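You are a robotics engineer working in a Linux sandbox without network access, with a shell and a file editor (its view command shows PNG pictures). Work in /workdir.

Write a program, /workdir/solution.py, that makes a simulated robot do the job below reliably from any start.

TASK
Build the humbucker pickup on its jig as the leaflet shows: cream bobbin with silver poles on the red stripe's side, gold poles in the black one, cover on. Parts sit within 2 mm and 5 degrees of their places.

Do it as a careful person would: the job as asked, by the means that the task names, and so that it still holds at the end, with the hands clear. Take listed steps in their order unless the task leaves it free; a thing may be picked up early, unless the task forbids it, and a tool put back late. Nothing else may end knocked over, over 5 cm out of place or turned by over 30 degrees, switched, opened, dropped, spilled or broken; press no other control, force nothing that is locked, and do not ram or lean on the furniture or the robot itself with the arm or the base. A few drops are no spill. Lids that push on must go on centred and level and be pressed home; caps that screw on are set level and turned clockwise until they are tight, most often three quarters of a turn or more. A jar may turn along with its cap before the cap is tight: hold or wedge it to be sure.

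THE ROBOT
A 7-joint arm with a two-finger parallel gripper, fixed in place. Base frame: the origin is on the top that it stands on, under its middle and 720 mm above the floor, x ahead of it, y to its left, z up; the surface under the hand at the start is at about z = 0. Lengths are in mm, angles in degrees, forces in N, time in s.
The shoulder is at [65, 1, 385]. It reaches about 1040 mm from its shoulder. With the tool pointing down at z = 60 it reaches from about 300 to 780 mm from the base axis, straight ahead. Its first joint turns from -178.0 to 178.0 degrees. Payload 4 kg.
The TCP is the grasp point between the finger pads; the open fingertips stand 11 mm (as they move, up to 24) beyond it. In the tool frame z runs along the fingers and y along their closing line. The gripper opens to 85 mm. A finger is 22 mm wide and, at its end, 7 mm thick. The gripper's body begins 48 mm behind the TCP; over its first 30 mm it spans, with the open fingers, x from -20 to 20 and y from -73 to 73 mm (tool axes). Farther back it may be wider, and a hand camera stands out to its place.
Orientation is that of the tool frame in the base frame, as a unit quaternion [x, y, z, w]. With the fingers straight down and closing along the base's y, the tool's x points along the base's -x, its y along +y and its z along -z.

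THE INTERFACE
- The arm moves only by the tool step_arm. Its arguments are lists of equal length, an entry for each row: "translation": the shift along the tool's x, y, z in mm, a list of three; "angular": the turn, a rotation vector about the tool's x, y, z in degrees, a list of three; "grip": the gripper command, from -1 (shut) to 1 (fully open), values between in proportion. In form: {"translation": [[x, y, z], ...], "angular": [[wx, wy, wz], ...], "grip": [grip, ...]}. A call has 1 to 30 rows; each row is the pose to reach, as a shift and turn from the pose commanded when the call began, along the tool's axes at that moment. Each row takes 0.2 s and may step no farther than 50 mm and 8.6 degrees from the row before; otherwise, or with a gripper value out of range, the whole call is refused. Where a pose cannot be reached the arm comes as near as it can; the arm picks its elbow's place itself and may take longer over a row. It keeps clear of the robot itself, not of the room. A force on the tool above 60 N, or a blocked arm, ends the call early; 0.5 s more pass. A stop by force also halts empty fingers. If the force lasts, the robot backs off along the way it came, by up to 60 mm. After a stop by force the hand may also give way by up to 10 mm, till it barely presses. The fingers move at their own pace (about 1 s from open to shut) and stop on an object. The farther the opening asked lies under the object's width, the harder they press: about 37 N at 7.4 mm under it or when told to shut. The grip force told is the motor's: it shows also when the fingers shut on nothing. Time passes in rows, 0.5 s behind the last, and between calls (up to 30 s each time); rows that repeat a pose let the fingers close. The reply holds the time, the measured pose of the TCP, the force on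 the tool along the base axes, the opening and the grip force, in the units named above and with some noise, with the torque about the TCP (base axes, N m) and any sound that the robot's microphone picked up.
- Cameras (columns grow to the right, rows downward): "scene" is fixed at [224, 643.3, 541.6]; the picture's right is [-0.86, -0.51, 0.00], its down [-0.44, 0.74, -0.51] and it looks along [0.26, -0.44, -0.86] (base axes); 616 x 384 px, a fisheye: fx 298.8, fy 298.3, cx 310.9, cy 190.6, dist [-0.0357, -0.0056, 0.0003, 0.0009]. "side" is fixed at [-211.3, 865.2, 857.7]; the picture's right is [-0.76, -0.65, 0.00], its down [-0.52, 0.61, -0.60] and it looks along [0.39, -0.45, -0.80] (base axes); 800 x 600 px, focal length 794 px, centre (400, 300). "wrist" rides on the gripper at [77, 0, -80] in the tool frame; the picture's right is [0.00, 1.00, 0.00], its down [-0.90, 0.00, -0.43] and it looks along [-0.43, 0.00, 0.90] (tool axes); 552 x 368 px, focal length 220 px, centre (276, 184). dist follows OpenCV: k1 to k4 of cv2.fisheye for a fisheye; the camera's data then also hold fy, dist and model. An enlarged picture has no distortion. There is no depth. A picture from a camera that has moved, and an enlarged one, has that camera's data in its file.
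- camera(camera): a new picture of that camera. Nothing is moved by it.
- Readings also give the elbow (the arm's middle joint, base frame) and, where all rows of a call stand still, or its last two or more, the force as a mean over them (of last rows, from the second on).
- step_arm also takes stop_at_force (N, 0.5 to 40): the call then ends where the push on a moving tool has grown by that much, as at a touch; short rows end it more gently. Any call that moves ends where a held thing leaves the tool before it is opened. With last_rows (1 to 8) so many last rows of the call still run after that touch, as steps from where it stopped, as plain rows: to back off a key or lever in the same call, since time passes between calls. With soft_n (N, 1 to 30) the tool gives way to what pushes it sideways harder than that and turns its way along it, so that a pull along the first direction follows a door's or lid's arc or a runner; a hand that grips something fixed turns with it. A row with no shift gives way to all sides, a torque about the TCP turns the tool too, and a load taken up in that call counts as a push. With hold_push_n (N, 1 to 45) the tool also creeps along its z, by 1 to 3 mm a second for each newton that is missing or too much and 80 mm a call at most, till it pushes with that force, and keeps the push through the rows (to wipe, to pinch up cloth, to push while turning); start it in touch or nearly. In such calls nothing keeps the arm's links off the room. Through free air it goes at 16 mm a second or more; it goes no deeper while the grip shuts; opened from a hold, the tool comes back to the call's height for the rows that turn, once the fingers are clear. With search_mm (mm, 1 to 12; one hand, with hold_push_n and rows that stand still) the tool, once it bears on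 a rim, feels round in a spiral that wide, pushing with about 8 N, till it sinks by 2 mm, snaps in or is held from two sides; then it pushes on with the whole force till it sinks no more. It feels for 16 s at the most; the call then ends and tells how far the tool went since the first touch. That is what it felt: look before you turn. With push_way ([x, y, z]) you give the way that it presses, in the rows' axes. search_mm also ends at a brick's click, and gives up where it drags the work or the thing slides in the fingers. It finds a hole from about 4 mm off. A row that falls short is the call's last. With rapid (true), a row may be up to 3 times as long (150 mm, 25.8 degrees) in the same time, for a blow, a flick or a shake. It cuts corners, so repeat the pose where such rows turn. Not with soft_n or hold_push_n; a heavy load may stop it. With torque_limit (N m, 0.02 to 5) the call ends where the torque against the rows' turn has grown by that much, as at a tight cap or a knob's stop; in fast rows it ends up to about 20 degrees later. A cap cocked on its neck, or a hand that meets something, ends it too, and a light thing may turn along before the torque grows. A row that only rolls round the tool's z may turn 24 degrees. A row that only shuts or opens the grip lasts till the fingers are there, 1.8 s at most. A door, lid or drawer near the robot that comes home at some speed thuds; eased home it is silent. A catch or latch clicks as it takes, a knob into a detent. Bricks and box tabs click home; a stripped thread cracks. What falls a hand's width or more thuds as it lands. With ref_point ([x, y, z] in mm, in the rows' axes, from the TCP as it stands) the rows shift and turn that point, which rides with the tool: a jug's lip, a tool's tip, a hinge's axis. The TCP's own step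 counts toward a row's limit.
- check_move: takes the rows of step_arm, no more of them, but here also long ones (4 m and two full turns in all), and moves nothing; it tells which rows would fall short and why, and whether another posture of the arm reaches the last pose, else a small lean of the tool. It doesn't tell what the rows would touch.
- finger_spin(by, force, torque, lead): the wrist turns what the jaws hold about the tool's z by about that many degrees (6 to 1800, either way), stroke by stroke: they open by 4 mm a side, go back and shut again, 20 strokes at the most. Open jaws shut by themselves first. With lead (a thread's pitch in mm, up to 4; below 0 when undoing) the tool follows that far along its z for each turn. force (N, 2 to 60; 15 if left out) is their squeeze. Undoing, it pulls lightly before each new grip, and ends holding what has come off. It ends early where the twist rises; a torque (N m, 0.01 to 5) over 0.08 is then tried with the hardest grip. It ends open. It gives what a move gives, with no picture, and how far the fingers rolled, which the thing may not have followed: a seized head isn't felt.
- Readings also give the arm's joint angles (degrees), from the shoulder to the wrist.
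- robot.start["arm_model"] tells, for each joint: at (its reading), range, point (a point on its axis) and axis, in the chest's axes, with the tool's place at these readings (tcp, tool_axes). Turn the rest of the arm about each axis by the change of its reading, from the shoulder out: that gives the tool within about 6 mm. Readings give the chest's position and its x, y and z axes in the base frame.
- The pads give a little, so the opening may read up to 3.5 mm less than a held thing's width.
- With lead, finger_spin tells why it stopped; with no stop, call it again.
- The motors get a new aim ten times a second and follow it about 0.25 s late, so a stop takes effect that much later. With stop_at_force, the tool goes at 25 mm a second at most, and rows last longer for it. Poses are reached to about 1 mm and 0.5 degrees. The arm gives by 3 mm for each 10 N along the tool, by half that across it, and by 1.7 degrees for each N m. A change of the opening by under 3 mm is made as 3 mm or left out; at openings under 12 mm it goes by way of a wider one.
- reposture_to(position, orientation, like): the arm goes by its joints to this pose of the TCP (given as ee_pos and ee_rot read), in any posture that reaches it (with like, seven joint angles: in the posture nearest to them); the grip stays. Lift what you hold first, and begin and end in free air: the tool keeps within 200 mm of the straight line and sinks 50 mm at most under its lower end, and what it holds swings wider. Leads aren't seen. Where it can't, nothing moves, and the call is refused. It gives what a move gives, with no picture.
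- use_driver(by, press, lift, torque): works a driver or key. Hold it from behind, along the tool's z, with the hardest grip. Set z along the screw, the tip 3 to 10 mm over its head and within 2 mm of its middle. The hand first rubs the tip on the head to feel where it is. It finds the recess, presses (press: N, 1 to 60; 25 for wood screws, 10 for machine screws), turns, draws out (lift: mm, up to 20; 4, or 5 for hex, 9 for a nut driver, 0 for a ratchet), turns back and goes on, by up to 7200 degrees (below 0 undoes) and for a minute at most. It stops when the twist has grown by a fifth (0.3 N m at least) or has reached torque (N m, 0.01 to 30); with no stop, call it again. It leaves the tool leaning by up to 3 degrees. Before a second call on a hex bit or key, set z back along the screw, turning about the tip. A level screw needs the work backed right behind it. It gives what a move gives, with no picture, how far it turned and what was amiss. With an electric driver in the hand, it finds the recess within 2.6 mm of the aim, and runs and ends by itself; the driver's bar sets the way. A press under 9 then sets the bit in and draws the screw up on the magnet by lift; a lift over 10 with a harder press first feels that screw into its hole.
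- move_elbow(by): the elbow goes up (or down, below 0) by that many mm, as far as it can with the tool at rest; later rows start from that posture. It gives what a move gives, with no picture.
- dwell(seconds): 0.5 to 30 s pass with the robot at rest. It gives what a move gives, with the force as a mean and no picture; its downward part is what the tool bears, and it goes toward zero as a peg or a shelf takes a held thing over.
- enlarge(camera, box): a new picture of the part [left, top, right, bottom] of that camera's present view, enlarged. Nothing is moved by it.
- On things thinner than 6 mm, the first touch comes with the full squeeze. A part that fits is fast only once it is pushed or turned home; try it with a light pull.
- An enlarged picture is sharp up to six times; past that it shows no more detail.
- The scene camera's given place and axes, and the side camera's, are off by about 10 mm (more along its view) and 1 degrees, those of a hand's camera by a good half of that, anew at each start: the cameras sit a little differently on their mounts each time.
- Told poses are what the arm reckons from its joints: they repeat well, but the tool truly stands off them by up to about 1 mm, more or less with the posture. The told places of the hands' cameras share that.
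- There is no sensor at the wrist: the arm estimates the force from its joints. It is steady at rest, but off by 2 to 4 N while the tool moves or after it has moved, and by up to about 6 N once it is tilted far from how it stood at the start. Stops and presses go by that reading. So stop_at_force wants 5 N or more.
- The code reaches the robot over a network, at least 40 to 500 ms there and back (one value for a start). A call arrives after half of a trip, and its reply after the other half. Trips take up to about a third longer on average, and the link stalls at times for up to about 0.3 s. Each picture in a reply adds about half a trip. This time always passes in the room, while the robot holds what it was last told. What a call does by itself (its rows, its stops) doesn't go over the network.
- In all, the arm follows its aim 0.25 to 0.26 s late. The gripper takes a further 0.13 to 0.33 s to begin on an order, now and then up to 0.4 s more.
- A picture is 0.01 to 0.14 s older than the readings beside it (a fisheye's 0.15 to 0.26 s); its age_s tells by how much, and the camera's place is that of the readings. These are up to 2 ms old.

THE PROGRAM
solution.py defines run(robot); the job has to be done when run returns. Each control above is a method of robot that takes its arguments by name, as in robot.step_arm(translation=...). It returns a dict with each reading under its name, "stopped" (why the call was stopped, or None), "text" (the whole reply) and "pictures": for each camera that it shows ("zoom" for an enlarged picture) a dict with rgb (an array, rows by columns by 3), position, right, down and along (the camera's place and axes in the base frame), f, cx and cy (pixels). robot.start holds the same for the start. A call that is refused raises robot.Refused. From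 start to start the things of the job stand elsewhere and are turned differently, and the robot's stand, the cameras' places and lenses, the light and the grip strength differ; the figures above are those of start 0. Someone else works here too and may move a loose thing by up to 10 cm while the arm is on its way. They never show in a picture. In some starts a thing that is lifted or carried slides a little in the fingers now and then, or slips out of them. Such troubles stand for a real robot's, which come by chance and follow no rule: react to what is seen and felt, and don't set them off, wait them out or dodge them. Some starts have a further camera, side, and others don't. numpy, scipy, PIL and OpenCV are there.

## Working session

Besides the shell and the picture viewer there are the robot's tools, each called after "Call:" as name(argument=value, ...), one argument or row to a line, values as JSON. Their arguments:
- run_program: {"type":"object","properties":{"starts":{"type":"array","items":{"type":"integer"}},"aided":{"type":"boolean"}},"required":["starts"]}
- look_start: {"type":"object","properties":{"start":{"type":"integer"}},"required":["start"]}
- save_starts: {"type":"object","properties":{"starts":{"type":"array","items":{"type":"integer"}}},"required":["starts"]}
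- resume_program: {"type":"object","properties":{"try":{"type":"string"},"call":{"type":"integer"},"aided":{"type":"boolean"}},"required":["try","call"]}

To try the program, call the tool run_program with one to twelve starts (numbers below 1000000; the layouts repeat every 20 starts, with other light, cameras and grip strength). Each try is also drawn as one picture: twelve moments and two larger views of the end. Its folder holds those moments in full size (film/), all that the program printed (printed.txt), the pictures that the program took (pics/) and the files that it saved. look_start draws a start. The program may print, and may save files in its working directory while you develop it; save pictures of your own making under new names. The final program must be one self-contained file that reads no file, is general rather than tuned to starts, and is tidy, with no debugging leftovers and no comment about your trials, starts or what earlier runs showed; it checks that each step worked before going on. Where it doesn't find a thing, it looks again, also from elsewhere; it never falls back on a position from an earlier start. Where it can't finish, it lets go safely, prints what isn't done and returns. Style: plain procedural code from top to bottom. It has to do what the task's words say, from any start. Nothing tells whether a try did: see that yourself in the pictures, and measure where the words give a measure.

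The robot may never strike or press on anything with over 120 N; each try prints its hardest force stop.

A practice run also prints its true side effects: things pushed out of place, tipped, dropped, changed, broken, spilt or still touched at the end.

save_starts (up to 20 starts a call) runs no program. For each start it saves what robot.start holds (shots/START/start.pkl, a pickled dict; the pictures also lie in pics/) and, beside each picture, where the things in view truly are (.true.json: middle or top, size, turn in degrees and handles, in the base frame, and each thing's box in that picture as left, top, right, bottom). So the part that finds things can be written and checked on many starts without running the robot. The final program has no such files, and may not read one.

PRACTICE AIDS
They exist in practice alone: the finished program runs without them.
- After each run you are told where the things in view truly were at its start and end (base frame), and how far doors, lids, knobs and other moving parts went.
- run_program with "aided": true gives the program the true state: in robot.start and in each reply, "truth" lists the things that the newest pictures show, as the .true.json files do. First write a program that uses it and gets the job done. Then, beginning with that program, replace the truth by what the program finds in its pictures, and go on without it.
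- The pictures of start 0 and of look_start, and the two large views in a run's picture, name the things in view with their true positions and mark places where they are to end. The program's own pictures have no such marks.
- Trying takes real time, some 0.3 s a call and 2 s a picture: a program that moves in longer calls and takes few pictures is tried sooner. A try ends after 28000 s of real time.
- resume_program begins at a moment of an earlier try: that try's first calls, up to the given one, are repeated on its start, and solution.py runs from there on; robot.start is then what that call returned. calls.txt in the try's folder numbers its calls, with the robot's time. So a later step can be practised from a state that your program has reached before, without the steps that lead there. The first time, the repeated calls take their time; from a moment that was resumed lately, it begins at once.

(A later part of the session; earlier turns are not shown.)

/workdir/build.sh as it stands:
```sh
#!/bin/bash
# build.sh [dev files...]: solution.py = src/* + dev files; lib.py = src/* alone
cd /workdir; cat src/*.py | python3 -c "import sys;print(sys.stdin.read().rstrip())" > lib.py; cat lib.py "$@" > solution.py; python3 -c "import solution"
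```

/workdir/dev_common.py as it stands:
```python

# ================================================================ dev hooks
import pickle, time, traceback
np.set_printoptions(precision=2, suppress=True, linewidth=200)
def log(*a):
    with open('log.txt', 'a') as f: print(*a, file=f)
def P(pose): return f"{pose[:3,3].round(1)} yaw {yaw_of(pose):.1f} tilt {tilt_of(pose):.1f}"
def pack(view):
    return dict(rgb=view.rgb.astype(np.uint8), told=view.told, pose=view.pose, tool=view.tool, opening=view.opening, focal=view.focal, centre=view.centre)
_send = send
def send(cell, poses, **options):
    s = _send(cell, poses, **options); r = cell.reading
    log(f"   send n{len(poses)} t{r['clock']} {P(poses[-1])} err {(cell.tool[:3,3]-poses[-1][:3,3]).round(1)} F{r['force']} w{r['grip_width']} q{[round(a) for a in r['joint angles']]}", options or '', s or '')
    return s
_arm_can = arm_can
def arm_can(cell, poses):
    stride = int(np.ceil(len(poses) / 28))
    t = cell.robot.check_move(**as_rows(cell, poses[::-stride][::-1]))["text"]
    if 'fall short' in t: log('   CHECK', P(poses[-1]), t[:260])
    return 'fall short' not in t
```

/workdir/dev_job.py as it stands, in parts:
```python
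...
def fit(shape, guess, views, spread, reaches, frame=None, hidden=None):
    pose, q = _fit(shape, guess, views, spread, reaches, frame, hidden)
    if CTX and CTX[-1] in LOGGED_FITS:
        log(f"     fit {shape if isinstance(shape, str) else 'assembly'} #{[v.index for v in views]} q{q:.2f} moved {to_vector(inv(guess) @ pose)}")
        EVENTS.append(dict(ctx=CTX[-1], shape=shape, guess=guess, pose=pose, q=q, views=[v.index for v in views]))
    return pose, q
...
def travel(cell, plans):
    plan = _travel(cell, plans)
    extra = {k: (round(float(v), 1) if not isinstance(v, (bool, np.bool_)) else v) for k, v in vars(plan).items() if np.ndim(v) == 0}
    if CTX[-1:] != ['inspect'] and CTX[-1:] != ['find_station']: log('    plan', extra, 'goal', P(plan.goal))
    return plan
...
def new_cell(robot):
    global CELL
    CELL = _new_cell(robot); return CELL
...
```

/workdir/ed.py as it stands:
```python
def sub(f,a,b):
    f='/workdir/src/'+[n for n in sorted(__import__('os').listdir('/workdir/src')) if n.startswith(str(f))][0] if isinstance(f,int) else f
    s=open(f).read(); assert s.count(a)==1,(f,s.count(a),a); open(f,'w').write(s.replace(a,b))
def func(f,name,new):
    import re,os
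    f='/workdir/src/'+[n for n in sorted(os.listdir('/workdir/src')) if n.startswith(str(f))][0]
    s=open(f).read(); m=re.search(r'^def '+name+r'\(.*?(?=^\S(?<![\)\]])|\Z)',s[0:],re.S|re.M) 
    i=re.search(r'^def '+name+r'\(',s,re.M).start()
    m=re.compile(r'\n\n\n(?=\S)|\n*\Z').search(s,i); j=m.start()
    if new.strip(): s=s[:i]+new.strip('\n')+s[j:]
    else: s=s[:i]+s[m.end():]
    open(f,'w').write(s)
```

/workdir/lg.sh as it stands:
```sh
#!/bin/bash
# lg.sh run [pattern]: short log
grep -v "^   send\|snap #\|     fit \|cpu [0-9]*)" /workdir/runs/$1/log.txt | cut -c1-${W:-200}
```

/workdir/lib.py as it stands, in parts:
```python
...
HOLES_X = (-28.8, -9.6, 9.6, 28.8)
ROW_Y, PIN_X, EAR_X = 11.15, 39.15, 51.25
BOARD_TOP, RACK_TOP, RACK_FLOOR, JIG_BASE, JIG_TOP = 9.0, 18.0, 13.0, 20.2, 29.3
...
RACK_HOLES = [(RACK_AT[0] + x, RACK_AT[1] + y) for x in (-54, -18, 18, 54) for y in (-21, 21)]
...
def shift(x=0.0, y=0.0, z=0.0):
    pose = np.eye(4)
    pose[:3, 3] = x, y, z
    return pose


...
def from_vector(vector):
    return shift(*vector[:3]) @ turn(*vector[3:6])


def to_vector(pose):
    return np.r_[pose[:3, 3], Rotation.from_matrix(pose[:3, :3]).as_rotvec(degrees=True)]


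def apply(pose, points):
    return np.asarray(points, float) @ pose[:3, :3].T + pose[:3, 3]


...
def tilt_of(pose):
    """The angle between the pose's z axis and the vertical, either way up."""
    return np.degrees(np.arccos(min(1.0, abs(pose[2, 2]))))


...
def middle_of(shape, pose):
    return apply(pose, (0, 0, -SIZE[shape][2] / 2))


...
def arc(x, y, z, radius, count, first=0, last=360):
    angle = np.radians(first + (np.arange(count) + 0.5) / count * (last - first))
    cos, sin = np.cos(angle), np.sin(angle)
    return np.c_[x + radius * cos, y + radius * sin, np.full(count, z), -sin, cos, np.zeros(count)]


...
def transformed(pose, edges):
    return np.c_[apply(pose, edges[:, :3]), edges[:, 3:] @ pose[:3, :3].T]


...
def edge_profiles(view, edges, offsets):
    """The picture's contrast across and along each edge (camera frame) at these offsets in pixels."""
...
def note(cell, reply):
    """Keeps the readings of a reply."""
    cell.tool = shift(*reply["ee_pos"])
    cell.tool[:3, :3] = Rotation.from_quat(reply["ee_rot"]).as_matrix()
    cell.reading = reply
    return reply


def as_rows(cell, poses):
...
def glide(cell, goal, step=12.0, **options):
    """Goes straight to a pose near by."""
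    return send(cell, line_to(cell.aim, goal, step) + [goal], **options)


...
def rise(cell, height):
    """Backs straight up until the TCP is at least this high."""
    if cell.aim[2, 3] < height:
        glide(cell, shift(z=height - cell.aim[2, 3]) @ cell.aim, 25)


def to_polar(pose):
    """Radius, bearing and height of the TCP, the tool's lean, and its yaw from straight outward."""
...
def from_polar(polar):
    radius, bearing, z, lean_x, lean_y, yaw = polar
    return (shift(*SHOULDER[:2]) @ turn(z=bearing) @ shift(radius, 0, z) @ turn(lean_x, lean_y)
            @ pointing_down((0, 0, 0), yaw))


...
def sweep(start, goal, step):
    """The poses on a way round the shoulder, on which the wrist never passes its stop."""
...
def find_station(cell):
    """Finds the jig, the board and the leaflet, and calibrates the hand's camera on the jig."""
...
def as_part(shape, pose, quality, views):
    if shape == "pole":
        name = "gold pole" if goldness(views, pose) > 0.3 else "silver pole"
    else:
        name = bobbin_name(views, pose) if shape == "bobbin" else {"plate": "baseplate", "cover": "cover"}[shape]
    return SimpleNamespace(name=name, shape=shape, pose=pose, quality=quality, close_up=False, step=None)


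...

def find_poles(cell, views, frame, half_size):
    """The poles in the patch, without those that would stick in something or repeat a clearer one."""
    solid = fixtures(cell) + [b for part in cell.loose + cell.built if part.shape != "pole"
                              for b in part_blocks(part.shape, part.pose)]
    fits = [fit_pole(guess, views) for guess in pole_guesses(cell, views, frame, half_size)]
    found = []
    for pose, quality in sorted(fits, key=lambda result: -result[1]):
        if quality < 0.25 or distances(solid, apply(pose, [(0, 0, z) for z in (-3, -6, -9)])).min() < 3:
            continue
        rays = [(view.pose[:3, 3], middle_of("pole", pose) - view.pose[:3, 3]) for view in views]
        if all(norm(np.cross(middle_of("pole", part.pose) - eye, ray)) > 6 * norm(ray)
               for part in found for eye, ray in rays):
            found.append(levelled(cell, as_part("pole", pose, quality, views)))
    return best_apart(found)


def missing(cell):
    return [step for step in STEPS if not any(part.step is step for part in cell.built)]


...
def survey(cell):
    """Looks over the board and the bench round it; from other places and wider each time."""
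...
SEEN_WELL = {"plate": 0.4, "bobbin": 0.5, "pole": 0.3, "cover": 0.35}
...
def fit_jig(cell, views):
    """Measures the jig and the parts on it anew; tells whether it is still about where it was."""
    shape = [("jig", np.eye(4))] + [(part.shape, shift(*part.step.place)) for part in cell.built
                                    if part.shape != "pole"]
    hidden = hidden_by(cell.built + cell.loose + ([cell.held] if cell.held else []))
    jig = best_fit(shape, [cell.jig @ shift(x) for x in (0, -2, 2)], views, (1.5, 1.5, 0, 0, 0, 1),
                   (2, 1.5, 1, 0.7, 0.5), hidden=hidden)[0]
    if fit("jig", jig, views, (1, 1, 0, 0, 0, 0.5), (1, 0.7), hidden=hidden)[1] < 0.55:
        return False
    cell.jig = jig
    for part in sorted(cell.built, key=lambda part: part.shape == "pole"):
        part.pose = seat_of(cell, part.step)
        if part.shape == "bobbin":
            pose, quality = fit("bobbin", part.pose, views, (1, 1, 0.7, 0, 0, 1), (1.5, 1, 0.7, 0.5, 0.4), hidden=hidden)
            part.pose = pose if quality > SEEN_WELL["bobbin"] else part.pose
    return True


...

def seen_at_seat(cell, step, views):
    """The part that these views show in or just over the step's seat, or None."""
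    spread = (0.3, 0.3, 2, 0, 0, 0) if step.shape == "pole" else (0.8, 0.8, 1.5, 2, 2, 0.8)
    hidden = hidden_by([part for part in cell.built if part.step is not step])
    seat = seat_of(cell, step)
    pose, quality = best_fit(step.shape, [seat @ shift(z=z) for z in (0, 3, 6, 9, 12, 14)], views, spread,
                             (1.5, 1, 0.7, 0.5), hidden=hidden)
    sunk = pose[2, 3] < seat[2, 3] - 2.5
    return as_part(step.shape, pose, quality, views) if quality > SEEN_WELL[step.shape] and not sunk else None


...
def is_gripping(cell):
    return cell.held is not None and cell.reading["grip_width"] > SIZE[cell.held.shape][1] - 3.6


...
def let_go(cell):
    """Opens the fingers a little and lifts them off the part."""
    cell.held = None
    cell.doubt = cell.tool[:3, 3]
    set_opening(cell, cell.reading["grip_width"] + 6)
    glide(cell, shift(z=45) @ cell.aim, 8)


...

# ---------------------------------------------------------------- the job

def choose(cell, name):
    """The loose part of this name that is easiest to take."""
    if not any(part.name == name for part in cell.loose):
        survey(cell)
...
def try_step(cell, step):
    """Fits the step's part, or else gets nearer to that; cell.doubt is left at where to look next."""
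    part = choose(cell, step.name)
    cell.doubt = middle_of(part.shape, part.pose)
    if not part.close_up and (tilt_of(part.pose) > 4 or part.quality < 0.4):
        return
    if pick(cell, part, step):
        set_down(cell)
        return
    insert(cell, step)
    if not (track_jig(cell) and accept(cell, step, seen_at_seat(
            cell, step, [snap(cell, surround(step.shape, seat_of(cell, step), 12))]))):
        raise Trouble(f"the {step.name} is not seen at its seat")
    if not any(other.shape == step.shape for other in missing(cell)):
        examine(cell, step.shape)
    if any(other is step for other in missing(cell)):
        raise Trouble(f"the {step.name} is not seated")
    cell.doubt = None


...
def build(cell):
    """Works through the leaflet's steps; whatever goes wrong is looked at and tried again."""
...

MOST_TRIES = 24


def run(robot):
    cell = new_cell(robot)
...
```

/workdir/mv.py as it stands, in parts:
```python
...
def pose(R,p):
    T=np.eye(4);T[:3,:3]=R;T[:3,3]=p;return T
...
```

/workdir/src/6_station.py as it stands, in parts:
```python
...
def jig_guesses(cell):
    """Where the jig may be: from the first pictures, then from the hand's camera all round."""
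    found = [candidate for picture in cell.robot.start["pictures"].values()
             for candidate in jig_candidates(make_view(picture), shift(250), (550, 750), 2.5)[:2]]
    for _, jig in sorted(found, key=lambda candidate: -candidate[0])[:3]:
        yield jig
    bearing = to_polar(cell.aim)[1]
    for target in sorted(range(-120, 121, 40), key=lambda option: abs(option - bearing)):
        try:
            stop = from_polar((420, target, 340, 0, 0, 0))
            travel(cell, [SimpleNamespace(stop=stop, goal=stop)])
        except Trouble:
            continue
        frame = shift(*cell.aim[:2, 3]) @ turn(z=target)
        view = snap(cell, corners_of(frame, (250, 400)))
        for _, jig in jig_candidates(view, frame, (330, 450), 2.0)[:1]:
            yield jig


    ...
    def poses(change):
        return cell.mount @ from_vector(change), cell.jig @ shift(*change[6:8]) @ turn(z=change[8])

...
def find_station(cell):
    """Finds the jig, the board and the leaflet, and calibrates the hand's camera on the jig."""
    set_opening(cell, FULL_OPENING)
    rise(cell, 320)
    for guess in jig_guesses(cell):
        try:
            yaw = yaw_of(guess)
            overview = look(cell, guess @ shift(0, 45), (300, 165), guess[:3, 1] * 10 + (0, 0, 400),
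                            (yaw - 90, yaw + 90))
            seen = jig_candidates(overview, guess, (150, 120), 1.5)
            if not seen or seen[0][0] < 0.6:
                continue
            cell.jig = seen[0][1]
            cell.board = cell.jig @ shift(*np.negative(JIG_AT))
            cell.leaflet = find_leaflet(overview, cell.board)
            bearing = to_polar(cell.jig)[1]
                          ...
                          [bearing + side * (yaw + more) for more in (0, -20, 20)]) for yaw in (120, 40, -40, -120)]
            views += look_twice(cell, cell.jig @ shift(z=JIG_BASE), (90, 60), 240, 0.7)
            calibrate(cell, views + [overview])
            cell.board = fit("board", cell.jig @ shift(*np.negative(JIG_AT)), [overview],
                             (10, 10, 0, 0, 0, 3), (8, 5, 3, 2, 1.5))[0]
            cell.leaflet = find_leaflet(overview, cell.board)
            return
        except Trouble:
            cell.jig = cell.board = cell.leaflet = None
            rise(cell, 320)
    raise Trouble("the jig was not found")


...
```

```bash
cd /workdir && grep -n -B22 "! insert: the silver pole does not go in" runs/013_start18/log.txt | cut -c1-230;  W=200 ./lg.sh 013_start18 | sed -n '/t541.2/,/t550.9/p'; sed -n 748,775p runs/013_start19/log.txt | cut -c1-200
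```

```text
905-     fit pole #[82] q0.66 moved [-2.11  0.07  0.    0.    0.    0.  ]
906-     fit pole #[82] q0.66 moved [-0. -0.  0.  0.  0.  0.]
907-    confirmed silver pole q0.67 [297.8 339.4  28.2] yaw -90.1 tilt 0.0 | off truth [ 0.8 -0.6 -0.3] yaw -165.0 tilt 180
908-   send n2 t561.8 [293.  340.7  78.4] yaw -15.1 tilt 0.0 err [-0.4 -0.1  0.3] F[-1.1, 0.8, 1.2] w19.3 q[63, 45, 11, 114, -20, 23, -52]  
909-   send n13 t565.2 [293.  340.7  44.4] yaw -15.1 tilt 0.0 err [ 0.2  0.1 -0.2] F[0.8, -1.0, 0.3] w19.3 q[62, 50, 9, 113, -21, 18, -51] {'stop_at_force': 7} 
910-   send n4 t567.4 [293.  340.7  44.4] yaw -15.1 tilt 0.0 err [0.2 0.2 0. ] F[0.8, -0.9, 0.6] w9.5 q[62, 50, 9, 113, -21, 18, -51]  
911-   send n5 t569.2 [293.  340.7  74.4] yaw -15.1 tilt 0.1 err [0.2 0.2 0.2] F[2.4, -1.0, -1.0] w9.5 q[63, 46, 11, 114, -20, 22, -52]  
912-   (pick cpu 4)
913- > insert t569.2 silver pole
914-   send n19 t574.1 [220.5 435.7  95. ] yaw 90.0 tilt 0.1 err [-0.1  0.1 -0. ] F[1.2, -1.5, -1.9] w9.5 q[62, 47, -12, 103, 17, 32, 6]  
915-    plan {'cost': 0.0, 'yaw': 180.0, 'play': 4.0} goal [220.5 435.7  71. ] yaw 90.0 tilt 0.1
916-  > measure_in_hand t574.1
917-   snap #83 ['measure_in_hand'] f1314
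918-     fit pole #[83] q0.68 moved [-0.47 -0.19 -0.18 -0.16  0.03 -0.02]
919-    in hand True [ 4.33  0.19 16.39 -0.16 -0.15  0.02] silver pole q0.67 [220.9 440.   78.2] yaw 89.9 tilt 0.1 | off truth [ 0.9 -1.  -0.4] yaw -59.0 tilt 180
920-   snap #84 ['insert'] f369
921-  > fit_jig t574.1
922-     fit assembly #[84] q0.79 moved [ 0.12 -0.21  0.    0.    0.    0.  ]
923-     fit jig #[84] q0.95 moved [ 0.02  0.02  0.    0.    0.   -0.06]
924-     fit bobbin #[84] q0.91 moved [-0.18  0.04  0.04  0.    0.    0.09]
925-     fit bobbin #[84] q0.89 moved [-0.31 -0.71 -0.41  0.    0.   -0.32]
926-    jig True [231.2 469.6   0. ] yaw -90.1 tilt 0.0  | off truth [ 1.2 -0.4 -0. ] yaw -90.0 tilt 0
927: ! insert: the silver pole does not go in
 > look_for t541.2 silver pole
  > look_closely t541.2 pole
   > inspect t541.2
    loose cover q0.91 [331.7 584.4  25. ] yaw 1.6 tilt 0.0 | off truth [ 1.7 -0.6  0. ] yaw 2.0 tilt 0
    loose gold pole q0.78 [210.9 698.3  32.1] yaw -90.1 tilt 0.0 | off truth [ 1.9 -0.7 -0.5] yaw -90.0 tilt 0
    loose gold pole q0.74 [260.6 590.3  28.1] yaw -90.1 tilt 0.0 | off truth [ 1.6 -0.7 -0.5] yaw -128.0 tilt 0
    loose gold pole q0.69 [ 69.4 385.8  19. ] yaw -90.1 tilt 0.0 | off truth [ 1.4 -0.2 -0.6] yaw -177.0 tilt 0
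    loose gold pole q0.67 [120.8 478.9   4.8] yaw -178.9 tilt 0.0 LYING | off truth [ 1.4  0.1 -0.2] yaw -89.0 tilt 90
    loose gold pole q0.52 [220.8 449.8  65.5] yaw -90.1 tilt 0.0 | off truth [ 91.8 -29.2  50.9] yaw -89.0 tilt 90
    loose silver pole q0.67 [297.7 339.3  28.2] yaw -90.1 tilt 0.0 | off truth [ 0.7 -0.7 -0.3] yaw -165.0 tilt 180
> try_step t550.9 silver pole
   send n3 t562.9 [ -16.1 -332.5  110. ] yaw -43.7 tilt 50.0 err [-2.4 -2.4 32. ] F[-0.1, 1.0, 3.1] w24.4 q[-174, 60, -40, 132, -55, 17, 160]  
 > look_for t562.9 silver pole
  > look_closely t562.9 pole
   > inspect t562.9
   send n4 t565.5 [ -16.1 -332.5  110. ] yaw -43.7 tilt 50.0 err [-2.4 -2.3 31.8] F[0.0, 0.8, 3.2] w85.1 q[-174, 60, -40, 132, -55, 17, 160]  
   send n24 t574.0 [  -6.5 -272.    85. ] yaw -135.0 tilt 0.0 err [ 0.2 -0.2 -0.5] F[1.3, 1.2, 1.3] w85.1 q[-98, 40, 8, 138, -66, 6, 36]  
   snap #77 ['inspect'] f472
   send n9 t577.3 [  67.7 -346.3   85. ] yaw -135.0 tilt 0.0 err [0.2 0.4 0. ] F[-0.6, 2.0, -0.8] w85.1 q[-69, 44, 27, 127, -56, 22, 9]  
   snap #78 ['inspect'] f468
    loose cover q0.88 [  29.9 -439.3   25. ] yaw 160.1 tilt 0.0 | off truth [-0.1 -0.3  0. ] yaw 160.0 tilt 0
    loose gold pole q0.84 [ 176.6 -238.1   19.6] yaw 135.0 tilt 0.0 | off truth [-0.4 -0.1  0. ] yaw 96.0 tilt 0
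    loose gold pole q0.76 [ 216.2 -540.2   28.1] yaw 135.0 tilt 0.0 | off truth [ 0.2 -0.2 -0.5] yaw 70.0 tilt 0
    loose gold pole q0.74 [ 277.9 -607.6   28.1] yaw 135.0 tilt 0.0 | off truth [-0.1 -0.6 -0.4] yaw -94.0 tilt 0
    loose gold pole q0.70 [ 252.8 -366.9   19.4] yaw 135.0 tilt 0.0 | off truth [-0.2 -0.9 -0.1] yaw 93.0 tilt 0
    loose silver pole q0.67 [ -10.6 -337.5   13.8] yaw 135.4 tilt 0.0 LYING | off truth [-0.8 -0.2 -0.2] yaw -135.0 tilt 90
> try_step t577.3 silver pole
 > pick t577.3 silver pole silver pole
   send n4 t580.9 [  67.8 -346.2   85. ] yaw -135.0 tilt 0.1 err [0.  0.2 0.2] F[-0.5, 2.1, -1.0] w19.1 q[-69, 44, 27, 127, -56, 23, 9]  
   send n23 t587.6 [   7.5 -355.4   68. ] yaw 135.4 tilt 50.0 err [-0.   0.4  0.4] F[0.0, 1.6, -1.5] w19.1 q[-43, 90, 71, 86, -39, 82, -108]  
    plan {'cost': 8.1, 'regrasp': True, 'opening': 24.5} goal [   7.5 -355.4   34. ] yaw 135.4 tilt 50.0
   send n4 t589.5 [   7.5 -355.3   68.1] yaw 135.4 tilt 50.0 err [0.1 0.2 0.3] F[-0.1, 1.6, -1.5] w24.1 q[-43, 90, 71, 86, -39, 82, -108]  
  > confirm t589.5 silver pole
   snap #79 ['confirm'] f1323
     fit pole #[79] q0.57 moved [ 0.   -0.5  -1.47  0.25  0.   -0.  ]
     fit pole #[79] q0.57 moved [ 0.    0.9  -0.05  0.27  0.   -0.  ]
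     fit pole #[79] q0.19 moved [ 0.   -0.43 -2.06  0.44  0.   -0.  ]
     fit pole #[79] q0.27 moved [ 0.    0.91 -2.1   0.32  0.   -0.  ]
     fit pole #[79] q0.43 moved [ 0.   -0.39 -0.01  0.08  0.   -0.  ]
```

```bash
cd /workdir && python3 - <<'E'
from ed import *
# falling short
func(5,'send','''
def send(cell, poses, **options):
    """Runs the poses as rows and tells why they were stopped, if they were.

    Rows count from the commanded pose, which is not told: it is carried along and averaged with
    the readings, which scatter round it."""
    for first in range(0, len(poses), 20):
        chunk = poses[first:first + 20]
        reply = note(cell, cell.robot.step_arm(**as_rows(cell, chunk), **options))
        miss = to_vector(inv(chunk[-1]) @ cell.tool)
        unloaded = norm(reply["force"]) < 7
        fell_short = norm(miss[:3]) > (4 if unloaded else 20) or norm(miss[3:]) > 4
        if reply["stopped"] or fell_short or "hold_push_n" in options:
            cell.aim, cell.readings = cell.tool, 1
            return reply["stopped"] or ("the arm fell short" if fell_short else None)
        cell.readings += 1
        cell.aim = chunk[-1] @ from_vector(miss * max(0.15, 1 / cell.readings) * unloaded)
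    return None
''')
func(5,'arm_can','''
def arm_can(cell, poses):
    """Asks the robot whether it gets through these poses."""
    stride = int(np.ceil(len(poses) / 28))
    try:
        return "fall short" not in cell.robot.check_move(**as_rows(cell, poses[::-stride][::-1]))["text"]
    except cell.robot.Refused:
        return False


def swing_to(cell, bearing):
    """Turns the arm to this bearing, high over the bench; over the robot's mast if that is in the way."""
    rise(cell, 340)
    away = to_polar(cell.aim)[1]
    away += 30 * np.sign(away - bearing)
    past = np.clip(bearing, away - 80, away + 80)
    over = [(420, away, 340, 0, 0, 0), (460, away, 1050, 0, -90, 0), (460, past, 1050, 0, -90, 0),
            (420, past, 340, 0, 0, 0)]
    for polars in ([(420, bearing, 340, 0, 0, 0)], over):
        stops = [cell.aim] + [from_polar(polar) for polar in polars]
        rows = [pose for a, b in zip(stops, stops[1:]) for pose in sweep(a, b, 40) + [b]]
        if arm_can(cell, rows):
            send(cell, rows)
            return
''')
sub(6,'''        try:
            stop = from_polar((420, target, 340, 0, 0, 0))
            travel(cell, [SimpleNamespace(stop=stop, goal=stop)])
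        except Trouble:
            continue
        frame''','''        swing_to(cell, target)
        frame''')
sub(6,'''    rise(cell, 320)
    for guess in jig_guesses(cell):
        try:
''','''    for guess in jig_guesses(cell):
        swing_to(cell, to_polar(guess)[1])
        try:
''')
sub(6,'''            cell.jig = cell.board = cell.leaflet = None
            rise(cell, 320)
''','''            cell.jig = cell.board = cell.leaflet = None
''')
# jig check
sub(9,'''    if fit("jig", jig, views, (1, 1, 0, 0, 0, 0.5), (1, 0.7), hidden=hidden)[1] < 0.55:
        return False''','''    alone, quality = fit("jig", jig, views, (1, 1, 1.5, 0.7, 0.7, 0.5), (2, 1.5, 1, 0.7), hidden=hidden)
    if quality < 0.55 or norm(alone[:2, 3] - jig[:2, 3]) > 2.5:
        return False''')
# pole in its hole
sub(9,'''def seen_at_seat(cell, step, views):''','''def fills_hole(seat, views):
    """Tells a pole from its empty hole: seen at a slant, the pole's raised top hides the hole's far rim."""
    view = min(views, key=lambda view: tilt_from_above(view.pose[:3, 3] - seat[:3, 3]))
    eye = apply(inv(seat), view.pose[:3, 3])
    beyond = np.degrees(np.arctan2(-eye[1], -eye[0]))

    def contrast(z, radius, slack):
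        edges = transformed(inv(view.pose) @ seat, arc(0, 0, z, radius, 12, beyond - 40, beyond + 40))
        offsets = np.linspace(-slack, slack, 7) * view.focal[0] / edges[0, 2]
        _, _, crosswise, lengthwise = edge_profiles(view, edges, offsets)
        return np.median(crosswise - lengthwise, axis=0).max()

    return contrast(-0.3, 4.5, 0.8) > contrast(-4.9, 4.9, 0.5) + 0.01


def seen_at_seat(cell, step, views):''')
sub(9,'''    view = min(views, key=lambda view: tilt_from_above(view.pose[:3, 3] - seat[:3, 3]))
    eye = apply(inv(seat), view.pose[:3, 3])
''','''    eyes = [apply(inv(seat), view.pose[:3, 3]) for view in views]
    view, eye = max(zip(views, eyes), key=lambda pair: norm(pair[1][:2]) / pair[1][2])
''')
sub(9,'''    sunk = pose[2, 3] < seat[2, 3] - 2.5
    return as_part(step.shape, pose, quality, views) if quality > SEEN_WELL[step.shape] and not sunk else None''',
'''    height = pose[2, 3] - seat[2, 3]
    if quality < SEEN_WELL[step.shape] or height < -2.5:
        return None
    if step.shape == "pole" and height < 2 and not fills_hole(seat, views):
        return None
    return as_part(step.shape, pose, quality, views)''')
sub(9,'''    if not any(other.shape == step.shape for other in missing(cell)):
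        examine''','''    if not any(other.name == step.name for other in missing(cell)):
        examine''')
sub(9,'''MOST_TRIES = 24


''','')
sub(9,'''# ---------------------------------------------------------------- the job
''','''# ---------------------------------------------------------------- the job

MOST_TRIES = 24

''')
# phantoms
sub(7,'''def find_poles(cell, views, frame, half_size):''','''def known_rings(cell):
    """The middles of the holes and of the fitted poles' tops, which can pass for a loose pole's top."""
    rings = [apply(cell.board, (*hole, RACK_TOP)) for hole in RACK_HOLES]
    rings += [part.pose[:3, 3] for part in cell.built if part.shape == "pole"]
    for part in cell.loose + cell.built:
        rows = {"bobbin": (0,), "cover": (-ROW_Y, ROW_Y)}.get(part.shape, ())
        rings += [apply(part.pose, (x, y, 0)) for x in HOLES_X for y in rows]
    return np.array(rings)


def off_line(points, view, target):
    """How near the line of sight to the target passes any of the points."""
    eye = view.pose[:3, 3]
    return min((norm(np.cross(point - eye, target - eye)) / norm(target - eye) for point in points), default=np.inf)


def find_poles(cell, views, frame, half_size):''')
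sub(7,'''        rays = [(view.pose[:3, 3], middle_of("pole", pose) - view.pose[:3, 3]) for view in views]
        if all(norm(np.cross(middle_of("pole", part.pose) - eye, ray)) > 6 * norm(ray)
               for part in found for eye, ray in rays):
''','''        if tilt_of(pose) < 10 and all(off_line(known_rings(cell), view, pose[:3, 3]) < 2 for view in views):
            continue
        clearer = [middle_of("pole", part.pose) for part in found]
        if all(off_line(clearer, view, middle_of("pole", pose)) > 6 for view in views):
''')
sub('dev_common.py','''    t = cell.robot.check_move(**as_rows(cell, poses[::-stride][::-1]))["text"]
''','''    try: t = cell.robot.check_move(**as_rows(cell, poses[::-stride][::-1]))["text"]
    except cell.robot.Refused as e: t = f'fall short: refused {e}'
''')
E
./build.sh dev_common.py dev_job.py && sed -n '/^def jig_guesses/,/^def find_leaflet/p' src/6_station.py
```

```text
def jig_guesses(cell):
    """Where the jig may be: from the first pictures, then from the hand's camera all round."""
    found = [candidate for picture in cell.robot.start["pictures"].values()
             for candidate in jig_candidates(make_view(picture), shift(250), (550, 750), 2.5)[:2]]
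    for _, jig in sorted(found, key=lambda candidate: -candidate[0])[:3]:
        yield jig
    bearing = to_polar(cell.aim)[1]
    for target in sorted(range(-120, 121, 40), key=lambda option: abs(option - bearing)):
        swing_to(cell, target)
        frame = shift(*cell.aim[:2, 3]) @ turn(z=target)
        view = snap(cell, corners_of(frame, (250, 400)))
        for _, jig in jig_candidates(view, frame, (330, 450), 2.0)[:1]:
            yield jig


def find_leaflet(view, board):
```

```bash
cd /workdir && python3 - <<'E'
from ed import *
func(9,'run','''
def run(robot):
    cell = new_cell(robot)
    try:
        find_station(cell)
        survey(cell)
        build(cell)
        print("The pickup is built.")
    except (Trouble, robot.Refused) as trouble:
        print(f"Stopped: {trouble}. Not fitted: {', '.join(step.name for step in missing(cell))}.")
        if is_gripping(cell):
            glide(cell, shift(z=24 - cell.aim[2, 3]) @ cell.aim, 4, stop_at_force=6)
            let_go(cell)
    rise(cell, 180)
''')
E
./build.sh dev_common.py dev_job.py
```

```text
(no output)
```

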